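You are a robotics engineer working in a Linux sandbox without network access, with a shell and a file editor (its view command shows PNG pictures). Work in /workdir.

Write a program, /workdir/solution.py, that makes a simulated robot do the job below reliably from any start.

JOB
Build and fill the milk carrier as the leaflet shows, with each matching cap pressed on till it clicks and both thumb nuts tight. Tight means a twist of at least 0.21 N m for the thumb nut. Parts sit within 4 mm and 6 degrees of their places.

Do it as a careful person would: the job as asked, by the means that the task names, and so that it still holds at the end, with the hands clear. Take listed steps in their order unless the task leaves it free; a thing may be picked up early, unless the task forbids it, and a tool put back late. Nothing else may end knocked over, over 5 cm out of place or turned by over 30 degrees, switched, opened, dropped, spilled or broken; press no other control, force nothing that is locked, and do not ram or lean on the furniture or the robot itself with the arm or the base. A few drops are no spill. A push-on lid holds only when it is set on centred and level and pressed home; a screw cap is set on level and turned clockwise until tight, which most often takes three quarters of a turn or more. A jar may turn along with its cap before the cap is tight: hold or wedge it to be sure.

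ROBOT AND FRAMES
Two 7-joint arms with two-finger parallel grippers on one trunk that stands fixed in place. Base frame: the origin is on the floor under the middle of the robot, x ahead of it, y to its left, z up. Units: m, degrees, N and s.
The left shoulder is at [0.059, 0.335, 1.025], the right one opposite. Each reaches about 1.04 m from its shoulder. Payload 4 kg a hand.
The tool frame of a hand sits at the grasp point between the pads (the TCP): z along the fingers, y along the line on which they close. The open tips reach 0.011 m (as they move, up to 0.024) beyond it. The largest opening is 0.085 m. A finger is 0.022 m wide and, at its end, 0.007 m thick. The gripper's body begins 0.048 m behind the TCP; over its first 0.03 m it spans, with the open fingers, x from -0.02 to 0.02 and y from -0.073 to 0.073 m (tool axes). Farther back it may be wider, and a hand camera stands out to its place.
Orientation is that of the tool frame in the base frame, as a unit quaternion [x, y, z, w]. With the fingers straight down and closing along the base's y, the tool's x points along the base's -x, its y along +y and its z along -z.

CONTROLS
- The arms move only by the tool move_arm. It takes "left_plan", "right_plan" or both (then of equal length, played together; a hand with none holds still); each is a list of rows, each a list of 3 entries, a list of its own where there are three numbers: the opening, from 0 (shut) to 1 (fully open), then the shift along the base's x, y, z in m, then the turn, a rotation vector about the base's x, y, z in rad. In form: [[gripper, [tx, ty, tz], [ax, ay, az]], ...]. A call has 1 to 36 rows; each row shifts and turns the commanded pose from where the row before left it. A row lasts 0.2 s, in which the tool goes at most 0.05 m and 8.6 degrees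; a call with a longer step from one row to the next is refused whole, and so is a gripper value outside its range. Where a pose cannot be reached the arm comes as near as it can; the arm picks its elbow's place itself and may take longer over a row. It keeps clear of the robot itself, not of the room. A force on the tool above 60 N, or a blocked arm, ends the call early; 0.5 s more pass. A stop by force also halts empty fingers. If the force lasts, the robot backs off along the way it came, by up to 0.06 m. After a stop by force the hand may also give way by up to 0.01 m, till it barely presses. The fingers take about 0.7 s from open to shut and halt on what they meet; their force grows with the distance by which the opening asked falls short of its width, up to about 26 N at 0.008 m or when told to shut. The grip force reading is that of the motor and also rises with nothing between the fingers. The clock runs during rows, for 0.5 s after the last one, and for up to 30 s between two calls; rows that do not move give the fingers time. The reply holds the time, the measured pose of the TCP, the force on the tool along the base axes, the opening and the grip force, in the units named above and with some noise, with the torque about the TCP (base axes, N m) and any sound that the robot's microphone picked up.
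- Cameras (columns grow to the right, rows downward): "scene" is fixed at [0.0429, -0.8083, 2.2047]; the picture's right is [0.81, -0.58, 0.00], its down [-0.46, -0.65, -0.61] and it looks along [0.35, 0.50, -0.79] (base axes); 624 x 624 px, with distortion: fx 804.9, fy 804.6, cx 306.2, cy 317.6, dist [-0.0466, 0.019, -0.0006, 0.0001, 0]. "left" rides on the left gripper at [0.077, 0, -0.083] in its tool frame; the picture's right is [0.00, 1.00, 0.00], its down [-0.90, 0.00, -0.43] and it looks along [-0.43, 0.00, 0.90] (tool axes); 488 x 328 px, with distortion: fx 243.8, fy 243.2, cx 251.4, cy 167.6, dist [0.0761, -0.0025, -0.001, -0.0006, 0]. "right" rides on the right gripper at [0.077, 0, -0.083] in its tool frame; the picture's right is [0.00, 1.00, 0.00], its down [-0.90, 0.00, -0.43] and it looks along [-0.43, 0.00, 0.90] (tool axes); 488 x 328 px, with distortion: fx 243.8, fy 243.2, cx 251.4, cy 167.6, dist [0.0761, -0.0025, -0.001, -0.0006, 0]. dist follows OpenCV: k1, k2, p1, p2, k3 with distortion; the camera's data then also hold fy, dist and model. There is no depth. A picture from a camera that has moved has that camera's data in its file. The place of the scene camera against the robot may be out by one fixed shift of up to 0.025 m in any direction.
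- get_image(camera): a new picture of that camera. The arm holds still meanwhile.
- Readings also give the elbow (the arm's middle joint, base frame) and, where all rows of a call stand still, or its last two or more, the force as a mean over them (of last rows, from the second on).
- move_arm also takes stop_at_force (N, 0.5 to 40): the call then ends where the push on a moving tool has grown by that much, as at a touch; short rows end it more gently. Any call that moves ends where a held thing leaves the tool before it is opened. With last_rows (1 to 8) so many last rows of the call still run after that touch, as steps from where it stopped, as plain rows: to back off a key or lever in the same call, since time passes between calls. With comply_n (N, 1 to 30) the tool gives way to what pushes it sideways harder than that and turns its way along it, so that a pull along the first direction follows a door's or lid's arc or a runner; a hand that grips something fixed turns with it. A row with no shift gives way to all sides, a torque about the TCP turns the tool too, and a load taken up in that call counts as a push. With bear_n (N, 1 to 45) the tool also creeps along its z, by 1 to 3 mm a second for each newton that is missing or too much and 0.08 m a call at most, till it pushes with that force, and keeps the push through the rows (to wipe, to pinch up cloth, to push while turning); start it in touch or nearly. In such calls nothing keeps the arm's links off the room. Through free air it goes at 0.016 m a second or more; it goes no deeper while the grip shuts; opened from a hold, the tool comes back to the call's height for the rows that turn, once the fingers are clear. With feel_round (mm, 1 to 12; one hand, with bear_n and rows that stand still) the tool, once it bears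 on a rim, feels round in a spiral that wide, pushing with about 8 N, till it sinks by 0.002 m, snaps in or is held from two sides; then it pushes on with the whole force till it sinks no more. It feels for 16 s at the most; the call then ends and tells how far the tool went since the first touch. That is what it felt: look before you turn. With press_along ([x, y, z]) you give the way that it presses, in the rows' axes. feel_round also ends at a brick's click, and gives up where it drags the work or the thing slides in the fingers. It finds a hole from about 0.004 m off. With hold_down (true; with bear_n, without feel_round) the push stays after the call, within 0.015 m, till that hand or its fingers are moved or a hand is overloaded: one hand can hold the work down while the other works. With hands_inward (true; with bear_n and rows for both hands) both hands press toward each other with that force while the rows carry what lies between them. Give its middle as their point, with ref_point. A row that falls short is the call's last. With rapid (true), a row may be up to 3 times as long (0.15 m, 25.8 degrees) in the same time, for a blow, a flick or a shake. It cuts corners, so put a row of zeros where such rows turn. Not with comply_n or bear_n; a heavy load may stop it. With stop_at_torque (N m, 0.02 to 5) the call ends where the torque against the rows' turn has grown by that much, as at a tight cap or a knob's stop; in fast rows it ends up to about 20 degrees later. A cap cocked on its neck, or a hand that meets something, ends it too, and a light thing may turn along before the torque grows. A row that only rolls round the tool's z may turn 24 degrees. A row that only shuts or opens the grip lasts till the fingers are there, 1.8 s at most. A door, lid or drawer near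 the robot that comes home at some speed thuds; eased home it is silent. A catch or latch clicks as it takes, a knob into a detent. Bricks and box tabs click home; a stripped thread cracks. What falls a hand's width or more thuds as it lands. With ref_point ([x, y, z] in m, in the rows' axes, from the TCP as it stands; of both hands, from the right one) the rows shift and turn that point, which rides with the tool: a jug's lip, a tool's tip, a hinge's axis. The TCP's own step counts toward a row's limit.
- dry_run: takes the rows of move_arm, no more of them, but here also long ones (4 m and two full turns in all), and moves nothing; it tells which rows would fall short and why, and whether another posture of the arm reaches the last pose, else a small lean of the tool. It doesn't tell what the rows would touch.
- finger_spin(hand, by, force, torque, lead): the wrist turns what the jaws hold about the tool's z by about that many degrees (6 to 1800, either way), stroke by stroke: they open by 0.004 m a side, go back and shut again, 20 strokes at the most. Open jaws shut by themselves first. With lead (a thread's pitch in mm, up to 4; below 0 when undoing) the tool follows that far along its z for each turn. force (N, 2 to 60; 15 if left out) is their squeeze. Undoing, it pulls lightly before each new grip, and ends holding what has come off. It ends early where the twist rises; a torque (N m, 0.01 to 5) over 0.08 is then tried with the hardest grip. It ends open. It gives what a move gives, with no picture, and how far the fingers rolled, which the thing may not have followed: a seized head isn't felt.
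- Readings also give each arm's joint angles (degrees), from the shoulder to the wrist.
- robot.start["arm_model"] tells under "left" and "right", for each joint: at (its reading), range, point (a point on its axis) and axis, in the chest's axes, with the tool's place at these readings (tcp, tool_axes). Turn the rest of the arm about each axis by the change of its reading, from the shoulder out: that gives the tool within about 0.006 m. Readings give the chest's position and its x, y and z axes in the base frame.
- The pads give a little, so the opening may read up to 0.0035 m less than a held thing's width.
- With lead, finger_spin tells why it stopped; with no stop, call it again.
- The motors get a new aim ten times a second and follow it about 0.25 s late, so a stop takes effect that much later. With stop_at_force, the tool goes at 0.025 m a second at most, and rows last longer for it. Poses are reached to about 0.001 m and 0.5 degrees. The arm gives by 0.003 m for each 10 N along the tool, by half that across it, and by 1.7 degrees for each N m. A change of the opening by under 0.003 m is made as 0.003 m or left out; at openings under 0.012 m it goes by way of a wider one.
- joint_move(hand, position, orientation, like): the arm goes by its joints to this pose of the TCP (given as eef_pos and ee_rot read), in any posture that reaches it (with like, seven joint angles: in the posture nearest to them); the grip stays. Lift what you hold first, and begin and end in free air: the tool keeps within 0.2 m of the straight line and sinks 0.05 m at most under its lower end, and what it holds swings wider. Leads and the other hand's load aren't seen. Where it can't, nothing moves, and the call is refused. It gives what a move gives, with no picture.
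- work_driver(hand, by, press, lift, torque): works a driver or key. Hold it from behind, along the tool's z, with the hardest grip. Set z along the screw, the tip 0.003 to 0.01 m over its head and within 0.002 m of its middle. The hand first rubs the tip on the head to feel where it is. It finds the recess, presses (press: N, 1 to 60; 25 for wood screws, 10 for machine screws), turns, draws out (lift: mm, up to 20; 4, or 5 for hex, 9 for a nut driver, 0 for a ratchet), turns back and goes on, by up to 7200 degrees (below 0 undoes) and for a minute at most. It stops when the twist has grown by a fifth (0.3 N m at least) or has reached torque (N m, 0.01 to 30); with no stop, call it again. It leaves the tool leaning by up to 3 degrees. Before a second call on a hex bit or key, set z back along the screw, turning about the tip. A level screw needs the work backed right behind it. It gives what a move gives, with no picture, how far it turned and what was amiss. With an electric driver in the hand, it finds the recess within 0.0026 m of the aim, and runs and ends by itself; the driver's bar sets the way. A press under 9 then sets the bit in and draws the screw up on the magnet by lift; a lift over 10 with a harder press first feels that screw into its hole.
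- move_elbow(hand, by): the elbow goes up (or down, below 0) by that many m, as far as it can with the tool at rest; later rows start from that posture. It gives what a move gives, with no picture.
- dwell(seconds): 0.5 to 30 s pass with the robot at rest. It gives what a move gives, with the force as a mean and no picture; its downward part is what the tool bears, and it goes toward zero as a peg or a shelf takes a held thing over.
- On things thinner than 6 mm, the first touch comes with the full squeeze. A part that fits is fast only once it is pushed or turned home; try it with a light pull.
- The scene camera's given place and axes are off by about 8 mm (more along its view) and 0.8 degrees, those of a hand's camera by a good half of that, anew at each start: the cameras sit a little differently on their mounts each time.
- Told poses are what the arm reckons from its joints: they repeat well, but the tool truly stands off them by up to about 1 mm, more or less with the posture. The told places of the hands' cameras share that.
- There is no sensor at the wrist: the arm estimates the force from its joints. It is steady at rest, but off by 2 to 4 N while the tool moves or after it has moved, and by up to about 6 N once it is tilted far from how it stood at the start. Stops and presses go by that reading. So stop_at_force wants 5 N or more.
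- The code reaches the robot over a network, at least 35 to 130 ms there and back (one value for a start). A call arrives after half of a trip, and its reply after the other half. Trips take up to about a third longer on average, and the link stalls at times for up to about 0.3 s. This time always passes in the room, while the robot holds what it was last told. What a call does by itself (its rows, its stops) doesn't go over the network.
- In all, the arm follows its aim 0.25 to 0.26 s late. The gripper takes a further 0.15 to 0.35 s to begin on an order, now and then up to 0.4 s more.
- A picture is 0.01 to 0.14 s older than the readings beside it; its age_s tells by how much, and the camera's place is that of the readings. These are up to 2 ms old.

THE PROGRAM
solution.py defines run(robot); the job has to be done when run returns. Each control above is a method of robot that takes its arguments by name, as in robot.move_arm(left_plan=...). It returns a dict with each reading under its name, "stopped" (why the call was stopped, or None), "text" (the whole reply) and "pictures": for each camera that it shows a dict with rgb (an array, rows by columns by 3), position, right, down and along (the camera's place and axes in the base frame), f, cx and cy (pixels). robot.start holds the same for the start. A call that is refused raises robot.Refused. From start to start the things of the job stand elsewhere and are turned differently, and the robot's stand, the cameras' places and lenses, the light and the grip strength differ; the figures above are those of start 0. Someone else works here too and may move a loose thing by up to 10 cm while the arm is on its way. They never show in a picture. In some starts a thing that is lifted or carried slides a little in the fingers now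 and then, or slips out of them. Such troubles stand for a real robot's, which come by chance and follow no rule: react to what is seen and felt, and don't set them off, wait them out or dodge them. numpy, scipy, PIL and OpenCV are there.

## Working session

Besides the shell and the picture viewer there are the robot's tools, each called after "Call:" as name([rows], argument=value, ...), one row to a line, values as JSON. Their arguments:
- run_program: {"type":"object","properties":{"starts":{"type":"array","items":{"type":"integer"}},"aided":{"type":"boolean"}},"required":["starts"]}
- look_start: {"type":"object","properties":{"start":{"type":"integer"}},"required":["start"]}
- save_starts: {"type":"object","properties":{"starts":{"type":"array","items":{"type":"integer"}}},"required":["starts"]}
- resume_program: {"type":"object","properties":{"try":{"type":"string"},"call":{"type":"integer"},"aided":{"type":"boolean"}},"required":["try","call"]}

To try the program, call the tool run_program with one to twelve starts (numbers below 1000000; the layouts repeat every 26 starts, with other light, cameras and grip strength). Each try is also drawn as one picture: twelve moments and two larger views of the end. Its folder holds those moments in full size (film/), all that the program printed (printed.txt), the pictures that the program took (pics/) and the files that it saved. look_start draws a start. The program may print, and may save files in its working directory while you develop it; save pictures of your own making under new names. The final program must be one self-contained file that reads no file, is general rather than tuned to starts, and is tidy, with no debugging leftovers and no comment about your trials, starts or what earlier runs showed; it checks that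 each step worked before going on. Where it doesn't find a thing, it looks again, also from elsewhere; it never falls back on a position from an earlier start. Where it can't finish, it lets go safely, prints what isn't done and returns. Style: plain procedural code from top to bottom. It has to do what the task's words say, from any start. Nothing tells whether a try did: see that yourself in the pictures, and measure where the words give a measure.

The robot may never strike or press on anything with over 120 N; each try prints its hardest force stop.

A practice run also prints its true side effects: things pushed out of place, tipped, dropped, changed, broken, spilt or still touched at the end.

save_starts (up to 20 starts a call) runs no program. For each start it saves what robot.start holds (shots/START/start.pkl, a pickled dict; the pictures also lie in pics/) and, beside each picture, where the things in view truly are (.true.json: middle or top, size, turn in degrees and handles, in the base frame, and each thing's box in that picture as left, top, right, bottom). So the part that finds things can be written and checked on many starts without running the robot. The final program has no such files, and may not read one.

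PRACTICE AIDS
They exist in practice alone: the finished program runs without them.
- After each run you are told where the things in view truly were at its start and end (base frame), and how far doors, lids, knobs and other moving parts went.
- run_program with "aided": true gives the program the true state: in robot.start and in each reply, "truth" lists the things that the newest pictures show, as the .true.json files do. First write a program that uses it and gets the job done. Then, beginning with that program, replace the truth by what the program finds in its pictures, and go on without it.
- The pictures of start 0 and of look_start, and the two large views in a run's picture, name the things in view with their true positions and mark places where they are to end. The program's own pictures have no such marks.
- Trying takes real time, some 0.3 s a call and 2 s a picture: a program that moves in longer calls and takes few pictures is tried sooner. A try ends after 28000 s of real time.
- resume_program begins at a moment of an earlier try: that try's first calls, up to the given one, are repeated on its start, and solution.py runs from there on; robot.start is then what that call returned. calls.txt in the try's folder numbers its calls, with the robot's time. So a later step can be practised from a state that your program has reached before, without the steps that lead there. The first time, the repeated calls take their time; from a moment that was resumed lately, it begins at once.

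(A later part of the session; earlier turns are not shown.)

```bash
cd /workdir; tail -n 20 /tmp/s0.txt; tail -n 20 /tmp/s1.txt; cat dev/sim2.sh; nproc; sed -n 1,80p dev/sim3.py
```

```text
0 ok 42s lr1.3 calls 261 jm 1 wall 12 j6 25 j2 14 -j6 -106 -j7 -148 -j5 -34 -sw -58 -dev -0.5 | A:cap4 A:nut2 F rake | HIGH:bottle2
2 ok 41s lr1.3 calls 257 jm 0 wall 17 j6 25 j2 13 -j6 -106 -j7 -138 -j5 -42 -sw -42 | A:nut1 A:nut2 F rake | HIGH:sideboard2 HIGH:bottle2
4 ok 50s lr1.3 calls 291 jm 25 wall 11 j6 16 j2 12 -j6 -102 -j7 -148 -j5 -114 -sw -60 -dev -0.6 | A:block1 A:nut1 F rake | HIGH:sideboard2 A:block2 across HIGH:bottle3 A:nut2 hit-2:nut 2 HIGH:nut2
6 ok 46s lr1.2 calls 281 jm 0 wall 12 j6 21 j2 10 -j6 -104 -j7 -144 -j5 -34 -sw -43 | A:block1 A:cap1 A:cap3 A:nut1 F rake | HIGH:sideboard2 HIGH:bottle2
8 ok 47s lr1.7 calls 246 jm 0 wall 34 j6 28 j2 9 -j6 -106 -j7 -123 -j5 -34 -sw -38 | | HIGH:sideboard2 HIGH:bottle2 A:nut2
10 ok 50s lr1.6 calls 265 jm 5 wall 12 j6 26 j2 9 -j6 -102 -j7 -143 -j5 -24 -sw -62 -dev -0.4 | A:cap2 A:cap4 F rake | HIGH:endboard2 HIGH:longdivider HIGH:sideboard2
12 ok 45s lr1.8 calls 215 jm 1 wall 34 j6 18 j2 11 -j6 -103 -j7 -128 -j5 -37 -sw -59 -dev -0.7 | | HIGH:longdivider
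14 ok 47s lr1.2 calls 265 jm 12 wall 12 j6 20 j2 9 -j6 -106 -j7 -144 -j5 -52 -sw -61 -dev -0.5 | A:cap2 F rake | HIGH:longdivider HIGH:bottle3 A:nut1 HIGH:nut1
16 ok 44s lr1.5 calls 249 jm 0 wall 13 j6 25 j2 14 -j6 -105 -j7 -142 -j5 -39 -sw -70 | A:block1 F rake | HIGH:longdivider
18 ok 51s lr1.6 calls 256 jm 3 wall 11 j6 28 j2 15 -j6 -106 -j7 -143 -j5 -42 -sw -63 -dev -0.2 | A:bottle3 F rake A:nut2 | HIGH:endboard2 HIGH:longdivider
20 ok 52s lr1.7 calls 276 jm 20 wall 10 j6 21 j2 14 -j6 -106 -j7 -154 -j5 -116 -sw -60 -dev -0.7 | A:cap4 A:nut2 F rake | HIGH:bottle2 A:nut1
1 ok 41s lr1.3 calls 283 jm 5 wall 18 j6 26 j2 14 -j6 -106 -j7 -152 -j5 -49 -sw -74 -dev -0.5 | A:block1 A:cap4 A:nut2 F rake |
3 ok 43s lr1.2 calls 288 jm 0 wall 16 j6 23 j2 15 -j6 -110 -j7 -148 -j5 -58 -sw -70 | A:block2 A:cap1 A:nut2 F rake | HIGH:endboard2 HIGH:sideboard1 HIGH:bottle3
5 ok 44s lr1.3 calls 267 jm 2 wall 20 j6 31 j2 13 -j6 -105 -j7 -154 -j5 -47 -sw -62 -dev -0.5 | A:cap1 A:cap3 F rake | A:block1 across HIGH:bottle2 HIGH:bottle1
7 ok 43s lr1.2 calls 281 jm 7 wall 14 j6 17 j2 15 -j6 -103 -j7 -146 -j5 -57 -sw -68 -dev -0.6 | A:block2 A:cap2 A:nut1 A:nut2 F rake | HIGH:bottle2 HIGH:bottle4
9 ok 46s lr1.4 calls 269 jm 0 wall 12 j6 26 j2 14 -j6 -106 -j7 -149 -j5 -33 -sw -60 | A:block1 A:cap2 F rake | HIGH:sideboard2 HIGH:bottle2 A:nut1
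11 ok 47s lr1.4 calls 274 jm 0 wall 12 j6 21 j2 14 -j6 -107 -j7 -148 -j5 -41 -sw -64 | A:block2 A:bottle3 F rake | HIGH:block1 HIGH:bottle3 A:nut2
13 ok 46s lr1.3 calls 269 jm 0 wall 13 j6 27 j2 15 -j6 -108 -j7 -146 -j5 -22 -sw -39 | A:cap1 A:cap3 A:nut2 F rake |
15 ok 39s lr1.8 calls 227 jm 0 wall 17 j6 27 j2 9 -j6 -106 -j7 -155 -j5 -29 -sw -68 | A:bottle2 | HIGH:longdivider
17 ok 49s lr1.4 calls 279 jm 6 wall 23 j6 20 j2 14 -j6 -109 -j7 -152 -j5 -33 -sw -50 -dev -0.5 | A:block1 A:cap3 A:nut2 F rake | HIGH:sideboard2 HIGH:bottle1 A:nut1
19 ok 50s lr1.9 calls 235 jm 0 wall 31 j6 23 j2 9 -j6 -106 -j7 -133 -j5 -26 -sw -34 | A:nut1 | HIGH:sideboard2 HIGH:nut2
21 ok 53s lr1.5 calls 270 jm 0 wall 16 j6 31 j2 12 -j6 -104 -j7 -153 -j5 -37 -sw -46 | A:block2 across A:nut1 A:nut2 F rake | HIGH:bottle3
23 ok 47s lr1.9 calls 239 jm 0 wall 35 j6 26 j2 11 -j6 -97 -j7 -123 -j5 -39 -sw -56 | | A:nut1 A:nut2
#!/bin/bash
cd /workdir; export OMP_NUM_THREADS=1
python3 dev/sim.py 0 2 $@ > /tmp/s0.txt 2>&1 &
python3 dev/sim.py 1 2 $@ > /tmp/s1.txt 2>&1
wait
cat /tmp/s0.txt /tmp/s1.txt | sort -n | cut -c1-420 | tail -40
2
# odd poses in the kinematic sim: python3 dev/sim3.py first step count [kinds]
import sys;A3=sys.argv[1:];sys.argv=['x','-'];exec(open('/workdir/dev/sim.py').read())
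import copy
ORDER=['end board','long divider','side board','short divider','block','bottle','cap','bar','nut']
def fast_forward(kind,rng):
    g=working_place();set_frame('floor',g)
    for n in loose_things():
        if gaps(boxes_of([n])[None],finished(g))[0]<0.005: THINGS[n]['at']=free_spots(n,finished(g))[0]
    for step in steps():
        k,seat=step[:2];paint=step[2] if len(step)>2 else None;base=step[3] if len(step)>3 else 'floor'
        names=[n for n in named(k) if THINGS[n]['on']!='floor' and THINGS[n].get('paint')==paint]
        if k==kind and (rng.random()<0.5 or sum(THINGS[n]['on']!='floor' for n in named(k))==1): return names[0],step
        THINGS[names[0]].update(at=THINGS[base]['at']@seat,on='floor')
def drop(name,rng):
    k=THINGS[name]['kind'];a=THINGS[name]['at'][:2,3];b=THINGS['floor']['at'][:2,3];T=np.linalg.inv(THINGS['table']['at'])
    tilts={'cap':[(180,0)],'nut':[(180,0),(180,0),(38,0)],'block':[(90,0),(90,0),(0,90)],'bottle':[(90,0)],'bar':[(90,0)]}.get(k,[(90,0),(-90,0)])
    tilt=np.array(tilts[rng.integers(len(tilts))])*DEG;yaw0=yaw_of(THINGS[name]['at'])
    for j in range(3000):
        p=a+(b-a)*rng.random()+rng.normal(size=2)*(0.03+j*0.00003);yaw=yaw0+rng.normal()*0.5 if k not in LOOSE or k=='bar' else rng.uniform(0,6.28)
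        F=frame(*p,0,yaw,tilt)@np.linalg.inv(heart_of(name))
        for h,sup in ((TABLE,None),(TABLE+0.016,'floor'),(TABLE+0.018,'rack')):
            F[2,3]+=h-lowest_of(F@model_of(name)['boxes'])
            if sup and clear_of(np.array([[*p,h-0.005]]),boxes_of([sup])[:1])[0]>-0.004: continue
            if gaps((frame(z=0.001)@F@model_of(name)['boxes'])[None],boxes_but(name))[0]>0.0005 and placed(T,[*p,0])[0]>0.04:
                THINGS[name].update(at=F,on=None,doubts=1);return f"{r3(tilt/DEG,0)} {sup}"
r3=lambda x,n=1:np.round(np.asarray(x,float),n).tolist()
wrap('hand_over',lambda n,t:NOTES.append(f"HO{t['side'][0]}z{(t['meeting'][2,3]-TABLE)*100:.0f}"))
for j in ([int(a) for a in A3[0].split(',') if a] if ',' in A3[0] else range(int(A3[0]),int(A3[2]),int(A3[1]))):
    rng=np.random.default_rng(j);kind=ORDER[j%9];i=(j*7+j//9)%26;start(i);name,step=fast_forward(kind,rng);how=drop(name,rng);NOTES.clear();t=time.process_time();res='ok'
    try: seat_part(*step)
    except Trouble as e:
        res=f'TROUBLE {e} {[f.name for f in traceback.extract_tb(sys.exc_info()[2])][-3:]}';pickle.dump((THINGS,name),open(f'/tmp/simfail{j}.pkl','wb'))
    print(j,'L',i,name,how,res,f"{time.process_time()-t:.0f}s",'calls',COUNT.get('calls'),'jm',COUNT.get('jm',0),*[f'{k} {v}' for k,v in WORST.items()],'|',' '.join(dict.fromkeys(NOTES)),flush=True)
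```

```bash
cd /workdir; cat src/e_look.py
```

```text
# ---------------------------------------------------------------- going places and looking

def is_held(side):
    return -0.005 < reading(side, "opening") - HANDS[side]["hold"].width < 0.008 and reading(side, "opening") > 0.002


def check_held(side):
    name = HANDS[side]["holds"]
    if name and not is_held(side):
        HANDS[side]["holds"] = None
        raise Dropped(name, side)


def comfort(side, angles):
    """How far each posture keeps the elbow from the wall, the joints from their ends and from lining up, and the elbow from lying far over."""
    _, points, axes = linkage(side, angles)
    sizes, over = np.abs(angles), np.abs(np.arcsin(axes[:, 3, 2])) / DEG
    margins = np.column_stack([[158, 120, 158, 180, 158, 114, 160] - sizes, sizes[:, 1] - 5, sizes[:, 5] - 8 - 0.8 * over, 46 - over])
    return np.minimum(-placed(np.linalg.inv(STATE["wall"]), points[:, 3])[:, 1] - 0.11, 0.2 * DEG * margins.min(1))


def swing_elbow(side, postures):
    """Go through the postures with the tool at rest. Returns whether the arm did."""
    robot, where = STATE["robot"], frame_of(HANDS[side]["aim"])
    pose = {"position": where[:3, 3].tolist(), "orientation": Rotation.from_matrix(where[:3, :3]).as_quat().tolist()}
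    try:
        return not any(take_reply(robot.joint_move(hand=side, like=like, **pose))["stopped"] for like in postures.tolist())
    except robot.Refused:
        return False


def mind_elbow(side, path):
    """Swing the elbow round if the path would else lead the arm into an awkward posture. Returns how many steps the arm can then go."""
    swings = [np.tile(reading(side, "joint angles"), (2, 1))]
    for _ in range(12):
        swings.append(stepped(side, swings[-1], tool(side), np.array([-10, 10]) * DEG))
    postures = [np.concatenate(swings)]
    for goal in frames_of(path[:60]):
        postures.append(stepped(side, postures[-1], goal))
    ease = np.minimum(comfort(side, np.concatenate(postures)), 0.03).reshape(len(postures), -1, 2)
    worst, barred = np.minimum.accumulate(ease[1:]), np.minimum.accumulate(ease[0]) < min(ease[0, 0, 0], 0) - 0.002
    merit = np.average(worst, 0, 0.93 ** np.arange(len(worst))) - 0.0005 * np.arange(13)[:, None] - barred
    far, way = np.unravel_index(np.argmax(merit), merit.shape) if worst[-1, 0, 0] < 0 else (0, 0)
    if not swing_elbow(side, np.array(swings)[1:far + 1, way]):
        far = 0
        if worst[0, 0, 0] < min(ease[0, 0, 0], -0.035):
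            raise Blocked(f"no room for the {side} elbow")
    return int(np.clip(np.sum(worst[:, far, way] > min(ease[0, far, way], 0) - 0.006), 1, 12 if worst[-1, far, way] < 0.03 else 36))


def follow(side, path):
    """Go along the path, stretch by stretch. Returns why the arm was stopped, or None."""
    stopped = None
    while len(path) and not stopped:
        count = mind_elbow(side, path)
        check_held(side)
        stopped, path = play({side: np.vstack([HANDS[side]["aim"], path[:count]])}), path[count:]
    check_held(side)
    return stopped


def path_to(side, goal):
    """The steps to a pose: brisk ones for an empty hand, short ones for a loaded hand, so that a thing that slips isn't flung."""
    hand = HANDS[side]
    if not hand["holds"]:
        return between([hand["aim"], *np.repeat(route(side, goal), 2, axis=0)])
    corners = low_route(side, goal) if gone([hand["aim"], goal] * (1 - UP))[-1] > 0.04 else None
    return evenly(np.array([hand["aim"], *route(side, goal)]) if corners is None else corners, 0.016)


def go(side, goal, opening=None):
    """Travel to a pose through free air."""
    if opening is not None:
        HANDS[side]["opening"] = opening
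    for _ in range(3):
        stopped = follow(side, path_to(side, goal))
        if not stopped:
            if not HANDS[side]["holds"]:
                HANDS[side]["aim"] = goal + 0.3 * (pose_of(side, tool(side), goal[3]) - goal)
            return
        move(side, within_reach(side, HANDS[side]["aim"] + 0.02 * UP), step=0.01)
    raise Blocked(f"the {side} arm was held up: {stopped}")


def choose_parking(table):
    """Let the arms wait well apart, the left one as near the wall as is safe."""
    spare = -placed(np.linalg.inv(table), HANDS["left"]["shoulder"])[1] - 0.21
    HANDS["left"]["heading"] = yaw_of(table) + np.clip(spare / 0.41, -12 * DEG, 20 * DEG)
    HANDS["right"]["heading"] = yaw_of(table) - 20 * DEG


def park(side):
    if np.abs(HANDS[side]["aim"] - parking(side)).max() > 0.02:
        go(side, parking(side))


def travel(side, goal, opening=None):
    park(other(side))
    go(side, goal, opening)


def viewpoint(side, target, distance, heading, roll, lean, above):
    """The pose nearest to the wanted one from which a hand's camera has the target so far above its middle, and how far off it is."""
    options = np.array(list(itertools.product(np.arange(0, 0.2, 0.025), np.array([0, -30, 30, -60, 60]) * DEG,
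                                              np.array([0, -45, 45, -90, 90]) * DEG, np.arange(-30, 41, 5) * DEG)))
    frames = frames_at(Rotation.from_euler("ZYZ", [heading, -lean, roll] + options[:, [1, 3, 2]] * [1, -1, 1])) @ DOWN
    eyes = target - (distance + options[:, :1]) * (frames[:, :3, :3] @ CAMERA_AXES @ [0, -np.sin(above), np.cos(above)])
    frames[:, :3, 3] = eyes - frames[:, :3, :3] @ CAMERA_AT
    poses, costs = poses_of(side, frames), np.abs(options) @ [6, 1, 1, 1.5]
    outline, fixed = outline_of(side), boxes_but(HANDS[side]["holds"])
    good = (reach(side, poses) > 0.004) & (lowest(poses, outline) > STATE["ceiling"]) & (np.linalg.norm((poses - parking(other(side)))[:, :2], axis=1) > 0.22)
    for i in sorted(np.flatnonzero(good), key=costs.__getitem__)[:300]:
        if room(poses[i], outline, fixed)[0] > 0.025:
            return poses[i], costs[i]
    return None, np.inf


def watch(target, distance, heading=None, roll=0.0, lean=26 * DEG, sides=None, above=0.0):
    """A list with a view of the target from the hand that does it best; empty if none can."""
    options = []
    for side in sides or STATE["sides"]:
        pose, cost = viewpoint(side, target, distance, azimuth(side, target) if heading is None else heading, roll, lean, above)
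        options.append((cost + np.linalg.norm(target - HANDS[side]["shoulder"]), side, pose))
    _, side, pose = min(options, key=lambda option: option[0])
    if pose is None:
        return []
    try:
        travel(side, pose, None if HANDS[side]["holds"] else 0.0)
    except Blocked:
        return []
    return [snap(side)]


def look_around(target, distance):
    """Views of the target from five sides, clear of the fingers."""
    side = by_distance(target, STATE["sides"])[0]
    return [view for heading, lean in np.array([(0, 14), (90, -17), (0, 43), (-90, -17), (0, -15)]) * DEG
            for view in watch(target, distance, azimuth(side, target) + heading, lean=lean, above=12 * DEG)]


def look_over_table(roll):
    return [view for y, x in itertools.product((-0.12, -0.4, -0.7, -0.95), (0.12, 0.35))
            for view in watch(placed(THINGS["table"]["at"], [x, y, 0]), 0.4, roll=roll)]


def by_distance(point, sides=SIDES):
    return sorted(sides, key=lambda side: np.linalg.norm(point[:3] - HANDS[side]["shoulder"]))


def learn_grey(views):
    for side in {view["camera"] for view in views}:
        STATE[side + " grey"] = table_grey([view for view in views if view["camera"] == side])
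    for view in views:
        view.pop("colours", None)


def scene_middle():
    """The frame on the table at which the scene camera is aimed, with x away from the robot."""
    scene = STATE["robot"].start["pictures"]["scene"]
    position, along = np.array(scene["position"]), np.array(scene["along"])
    middle = position + along * (TABLE - position[2]) / along[2]
    return frame(*middle, np.arctan2(middle[1], middle[0]))


def floor_merit(view, where):
    """How well the edges of the carrier's floor fit near a frame, and that place. The camera's mount isn't known yet, so the height is left free."""
    add_thing("floor", "floor", where)
    align("floor", [view], 0.012)
    where = THINGS["floor"]["at"]
    share = align("floor", [view], 0.012, np.insert(on_table("floor"), 2, UP, 0))[0]
    del THINGS["floor"]
    return share, where


def find_floor():
    """Look where the scene camera is aimed, and then around there, until the carrier's floor shows beyond doubt."""
    ahead, views, most, best = scene_middle(), [], 1.3, None
    for x, y, roll in ((0, 0, 0), (-0.05, 0, 60), (0, 0, -60), (-0.08, -0.15, 0), (-0.08, 0.1, 0), (0.1, 0, 0), (0, -0.3, 0)):
        target = placed(ahead, [x, y, 0])
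        for view in watch(target, 0.45, roll=roll * DEG, sides=by_distance(target)[:1], above=12 * DEG):
            views.append(view)
            for where, score in itertools.islice(candidates("floor", [view], target, 0.4, 0.01), 6):
                share, where = floor_merit(view, where)
                if score + share > most:
                    most, best = score + share, where
        if most > 1.65:
            break
    if best is None:
        raise Trouble("the carrier's floor was not found")
    add_thing("floor", "floor", best @ frame(yaw=np.pi * (np.cos(yaw_of(best) - yaw_of(ahead)) < 0)))
    return views


def find_fixed(of_kind, views, middle, radius, **options):
    """Find a large thing, with more views of where it should be if these don't show it."""
    for distance, roll in ((0.45, 0), (0.5, 40 * DEG), (0.5, -40 * DEG), (None, None)):
        found = search(of_kind, 1, views, middle, radius, span=0.012, least=0.85, **options)
        if found:
            return add_thing(of_kind, of_kind, found[0])
        views += watch(middle, distance, roll=roll) if distance else []
    raise Trouble(f"the {of_kind} was not found")


def find_loose(views):
    """Add the loose things that are still missing and that the views show. Returns whether all are known."""
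    middle = placed(THINGS["table"]["at"], [0.25, -0.55, 0])
    for of_kind, count in LOOSE.items():
        missing = [name for name in (f"{of_kind} {k + 1}" for k in range(count)) if name not in THINGS]
        for name, where in zip(missing, search(of_kind, len(missing), views, middle, 0.62, least=1.35) if missing else []):
            add_thing(name, of_kind, where)
            if of_kind in ("bottle", "cap"):
                paint = THINGS[name]["paint"] = paint_of(name, views)
                if not paint or sum(THINGS[each]["paint"] == paint for each in named(of_kind)) > 2:
                    del THINGS[name]
    return sum(thing["kind"] in LOOSE for thing in THINGS.values()) == sum(LOOSE.values())


def complete(views):
    """Look over the table from more sides until all the loose things are known."""
    for roll in (50 * DEG, -50 * DEG, None):
        if find_loose(views):
            return
        views += look_over_table(roll) if roll else []
    raise Trouble("some of the parts were not found")


def survey():
    """Find the floor, the rack and the furniture, and learn how the hands' cameras sit. Until it is seen, the wall is taken to be near."""
    THINGS.clear()
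    STATE.update(ceiling=TABLE + 0.25, sides=SIDES, wall=frame(*HANDS["left"]["shoulder"], yaw_of(scene_middle())) @ frame(y=0.15))
    for side in SIDES:
        HANDS[side]["mount"] = np.zeros(6)
        move(side, np.array([*HANDS[side]["aim"][:2], 1.04, *HANDS[side]["aim"][3:]]), parking(side), opening=0.0)
    views = find_floor()
    middle = THINGS["floor"]["at"][:3, 3]
    add_thing("table", "table", frame(*middle[:2], TABLE, yaw_of(STATE["wall"])) @ frame(-0.2, 0.5))
    STATE["sides"] = [side for side in SIDES if np.linalg.norm(middle - HANDS[side]["shoulder"]) < 0.92] or by_distance(middle)[:1]
    for side, (roll, lean) in itertools.product(STATE["sides"], ((-80, 15), (0, 26), (80, 15))):
        views += watch(middle, 0.36, roll=roll * DEG, lean=lean * DEG, sides=[side])
    views = [view for view in views if view["camera"] in STATE["sides"]]
    learn_grey(views)
    calibrate(views)
    if align("floor", views, 0.003)[0] < 0.65:
        raise Trouble("the views of the carrier's floor don't agree")
    find_fixed("rack", views, middle, 0.45, step=0.008)
    for name, of_kind, y, z in RACK:
        add_thing(name, of_kind, THINGS["rack"]["at"] @ frame(0, y, z), "rack")
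    away = THINGS["rack"]["at"][:3, 3] - middle
    ahead = frame(*middle[:2], TABLE, np.arctan2(-away[0], away[1]))
    for y in (0.12, 0.36):
        views += watch(placed(ahead, [-0.1, y, 0]), 0.45, yaw_of(ahead))
    find_fixed("table", views, placed(ahead, [-0.22, 0.58, 0]), 0.25, step=0.012, yaws=yaw_of(ahead) + np.arange(-24, 25, 1.5) * DEG)
    table = STATE["wall"] = THINGS["table"]["at"]
    choose_parking(table)
    for x, y, lean in ((0.14, -0.12, 26), (0.3, -0.15, 35), (0.3, -0.5, 35), (0.1, -0.6, 26), (0.3, -0.85, 35), (0.1, -0.9, 26)):
        views += watch(placed(table, [x, y, 0]), 0.45, yaw_of(table), lean=lean * DEG)
    learn_grey(views)
    find_fixed("leaflet", views, placed(ahead, [0.22, 0, 0]), 0.25, step=0.008, yaws=yaw_of(table) + np.arange(-30, 31, 2) * DEG)
    if align("rack", views, 0.003)[0] < 0.6 and not search_edges("rack", views, 0.05, 5 * DEG):
        raise Trouble("the boards were not found in the rack")
    STATE.update(ceiling=CRUISE, survey=views)
    complete(views)


def has_left(name, views):
    """Whether the views show neither a loose thing's colour nor its edges at its place."""
    model, where = model_of(name), THINGS[name]["at"]
    hits, shown = probe(views, [cover_map(view, movables([name])) for view in views], model["probes"][model["probes"][:, 3] == model["probes"][0, 3]],
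                        np.array([[*where[:3, 3], yaw_of(where)]]), not model["symmetry"])
    return np.mean(shown > 0) > 0.75 and hits.sum() < 0.3 * shown.sum() and not locate(name, views, (0.004,))


def search_colours(name, views, radius):
    """Look for a loose thing on the table around its last place. Returns whether it was found."""
    thing = THINGS.pop(name)
    for where in search(thing["kind"], 2, views, thing["at"][:3, 3], radius, least=1.35):
        THINGS[name] = dict(thing, at=where)
        if "paint" not in thing or paint_of(name, views) == thing["paint"]:
            return True
    THINGS[name] = thing
    return False


def check_rack(views, lost):
    """See whether a lost part has pushed the rack or knocked the boards in it. Without its slots, the rack would fit at false places too."""
    thing, before = THINGS.pop(lost), THINGS["rack"]["at"]
    add_thing("slots", "slots", before, "rack")
    if align("rack", views, 0.003)[0] < 0.65:
        set_frame("rack", before)
        search_edges("rack", views, 0.08, 25 * DEG)
    del THINGS["slots"]
    THINGS[lost] = thing
    find_leans(views, lost)


def look_for(name, middle, radius):
    """Look at a place from all sides for a part that may lie any way, and at what it may have pushed. Returns how well it shows there."""
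    of_kind = THINGS[name]["kind"]
    STATE["ceiling"] = CRUISE + 0.06 * (of_kind == "end board")
    views = look_around(middle, 0.24 if of_kind in ("cap", "nut") else 0.3)
    STATE["ceiling"] = CRUISE
    if len(views) < 2:
        return 0.0
    if clear_of(middle[None], boxes_of(["rack"]))[0] < 0.2:
        check_rack(views, name)
    merit = examine(name, views, middle, radius)
    for each in set(neighbours(name, 0.02)) - set(members("rack")) if merit > FAINT else ():
        locate(each, views)
    return merit


def neighbours(name, distance):
    """The parts near a thing that are not yet in the carrier."""
    return [each for each, thing in THINGS.items() if each != name and thing["kind"] in SEATS and thing["on"] != "floor"
            and gaps(boxes_of([name])[None], boxes_of([each]), distance)[0] < distance]


def middle_of(name):
    return (THINGS[name]["at"] @ heart_of(name))[:3, 3]


def places_to_look(name):
    """Where a lost part may be, and how far around: below its last place, then wherever its colour shows on the table."""
    below, views = (middle_of(name) + [*middle_of(name)[:2], TABLE]) / 2, []
    yield below, 0.16
    for roll in (0, 60 * DEG):
        views += look_over_table(roll)
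        for place in coloured_patches(name, views, below):
            yield place, 0.1


def find_fallen(name):
    """Find a part however it lies. If it is off the middle of the views, it is looked at once more. A faint likeness counts only if no clear one shows."""
    THINGS[name]["doubts"] += 1
    most, best = FAINT, None
    for middle, radius in places_to_look(name):
        merit = look_for(name, middle, radius)
        if merit > FAINT and (merit < CLEAR or np.linalg.norm(middle_of(name) - middle) > 0.07):
            merit = look_for(name, middle_of(name), 0.08)
        if merit > most:
            most, best = merit, THINGS[name]["at"]
        if most > CLEAR:
            break
    if best is None:
        raise Trouble(f"the {THINGS[name]['kind']} was not found again")
    THINGS[name]["at"] = best


def find_again(name):
    """Look for a thing that isn't where it was. A loose one that stood upright has most likely been moved a little."""
    middle, views, thing = np.array([*THINGS[name]["at"][:2, 3], TABLE]), [], THINGS[name]
    if name == "floor":
        for rolls, radius, turn in (((0,), 0.03, 15), ((60, -60), 0.12, 35)):
            views = [view for roll in rolls for view in watch(middle, 0.42, roll=roll * DEG)]
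            if search_edges(name, views, radius, turn * DEG):
                return
        raise Trouble("the carrier was not found again")
    for roll in (0, 60) if thing["kind"] in LOOSE and not thing["doubts"] and not is_astray(name) else ():
        views += watch(middle, 0.31, roll=roll * DEG)
        if search_colours(name, views, 0.15):
            THINGS[name]["doubts"] = 1
            return
    find_fallen(name)


def refresh(views):
    """Find the loose things again that the views show to have left their places. Returns whether there were any."""
    before = {name: THINGS[name]["at"] for name in loose_things()}
    gone = [name for name in before if has_left(name, views)]
    for name in gone:
        find_again(name)
    return any(np.linalg.norm((THINGS[name]["at"] - before[name])[:3, 3]) > 0.005 for name in gone)


def locate(name, views, spans=(0.003, 0.012)):
    """Take a thing's exact place from the views. Returns whether they show it there."""
    before = THINGS[name]["at"]
    for span in spans:
        if align(name, views, span)[0] > 0.5:
            return True
        set_frame(name, before)
    return False
```

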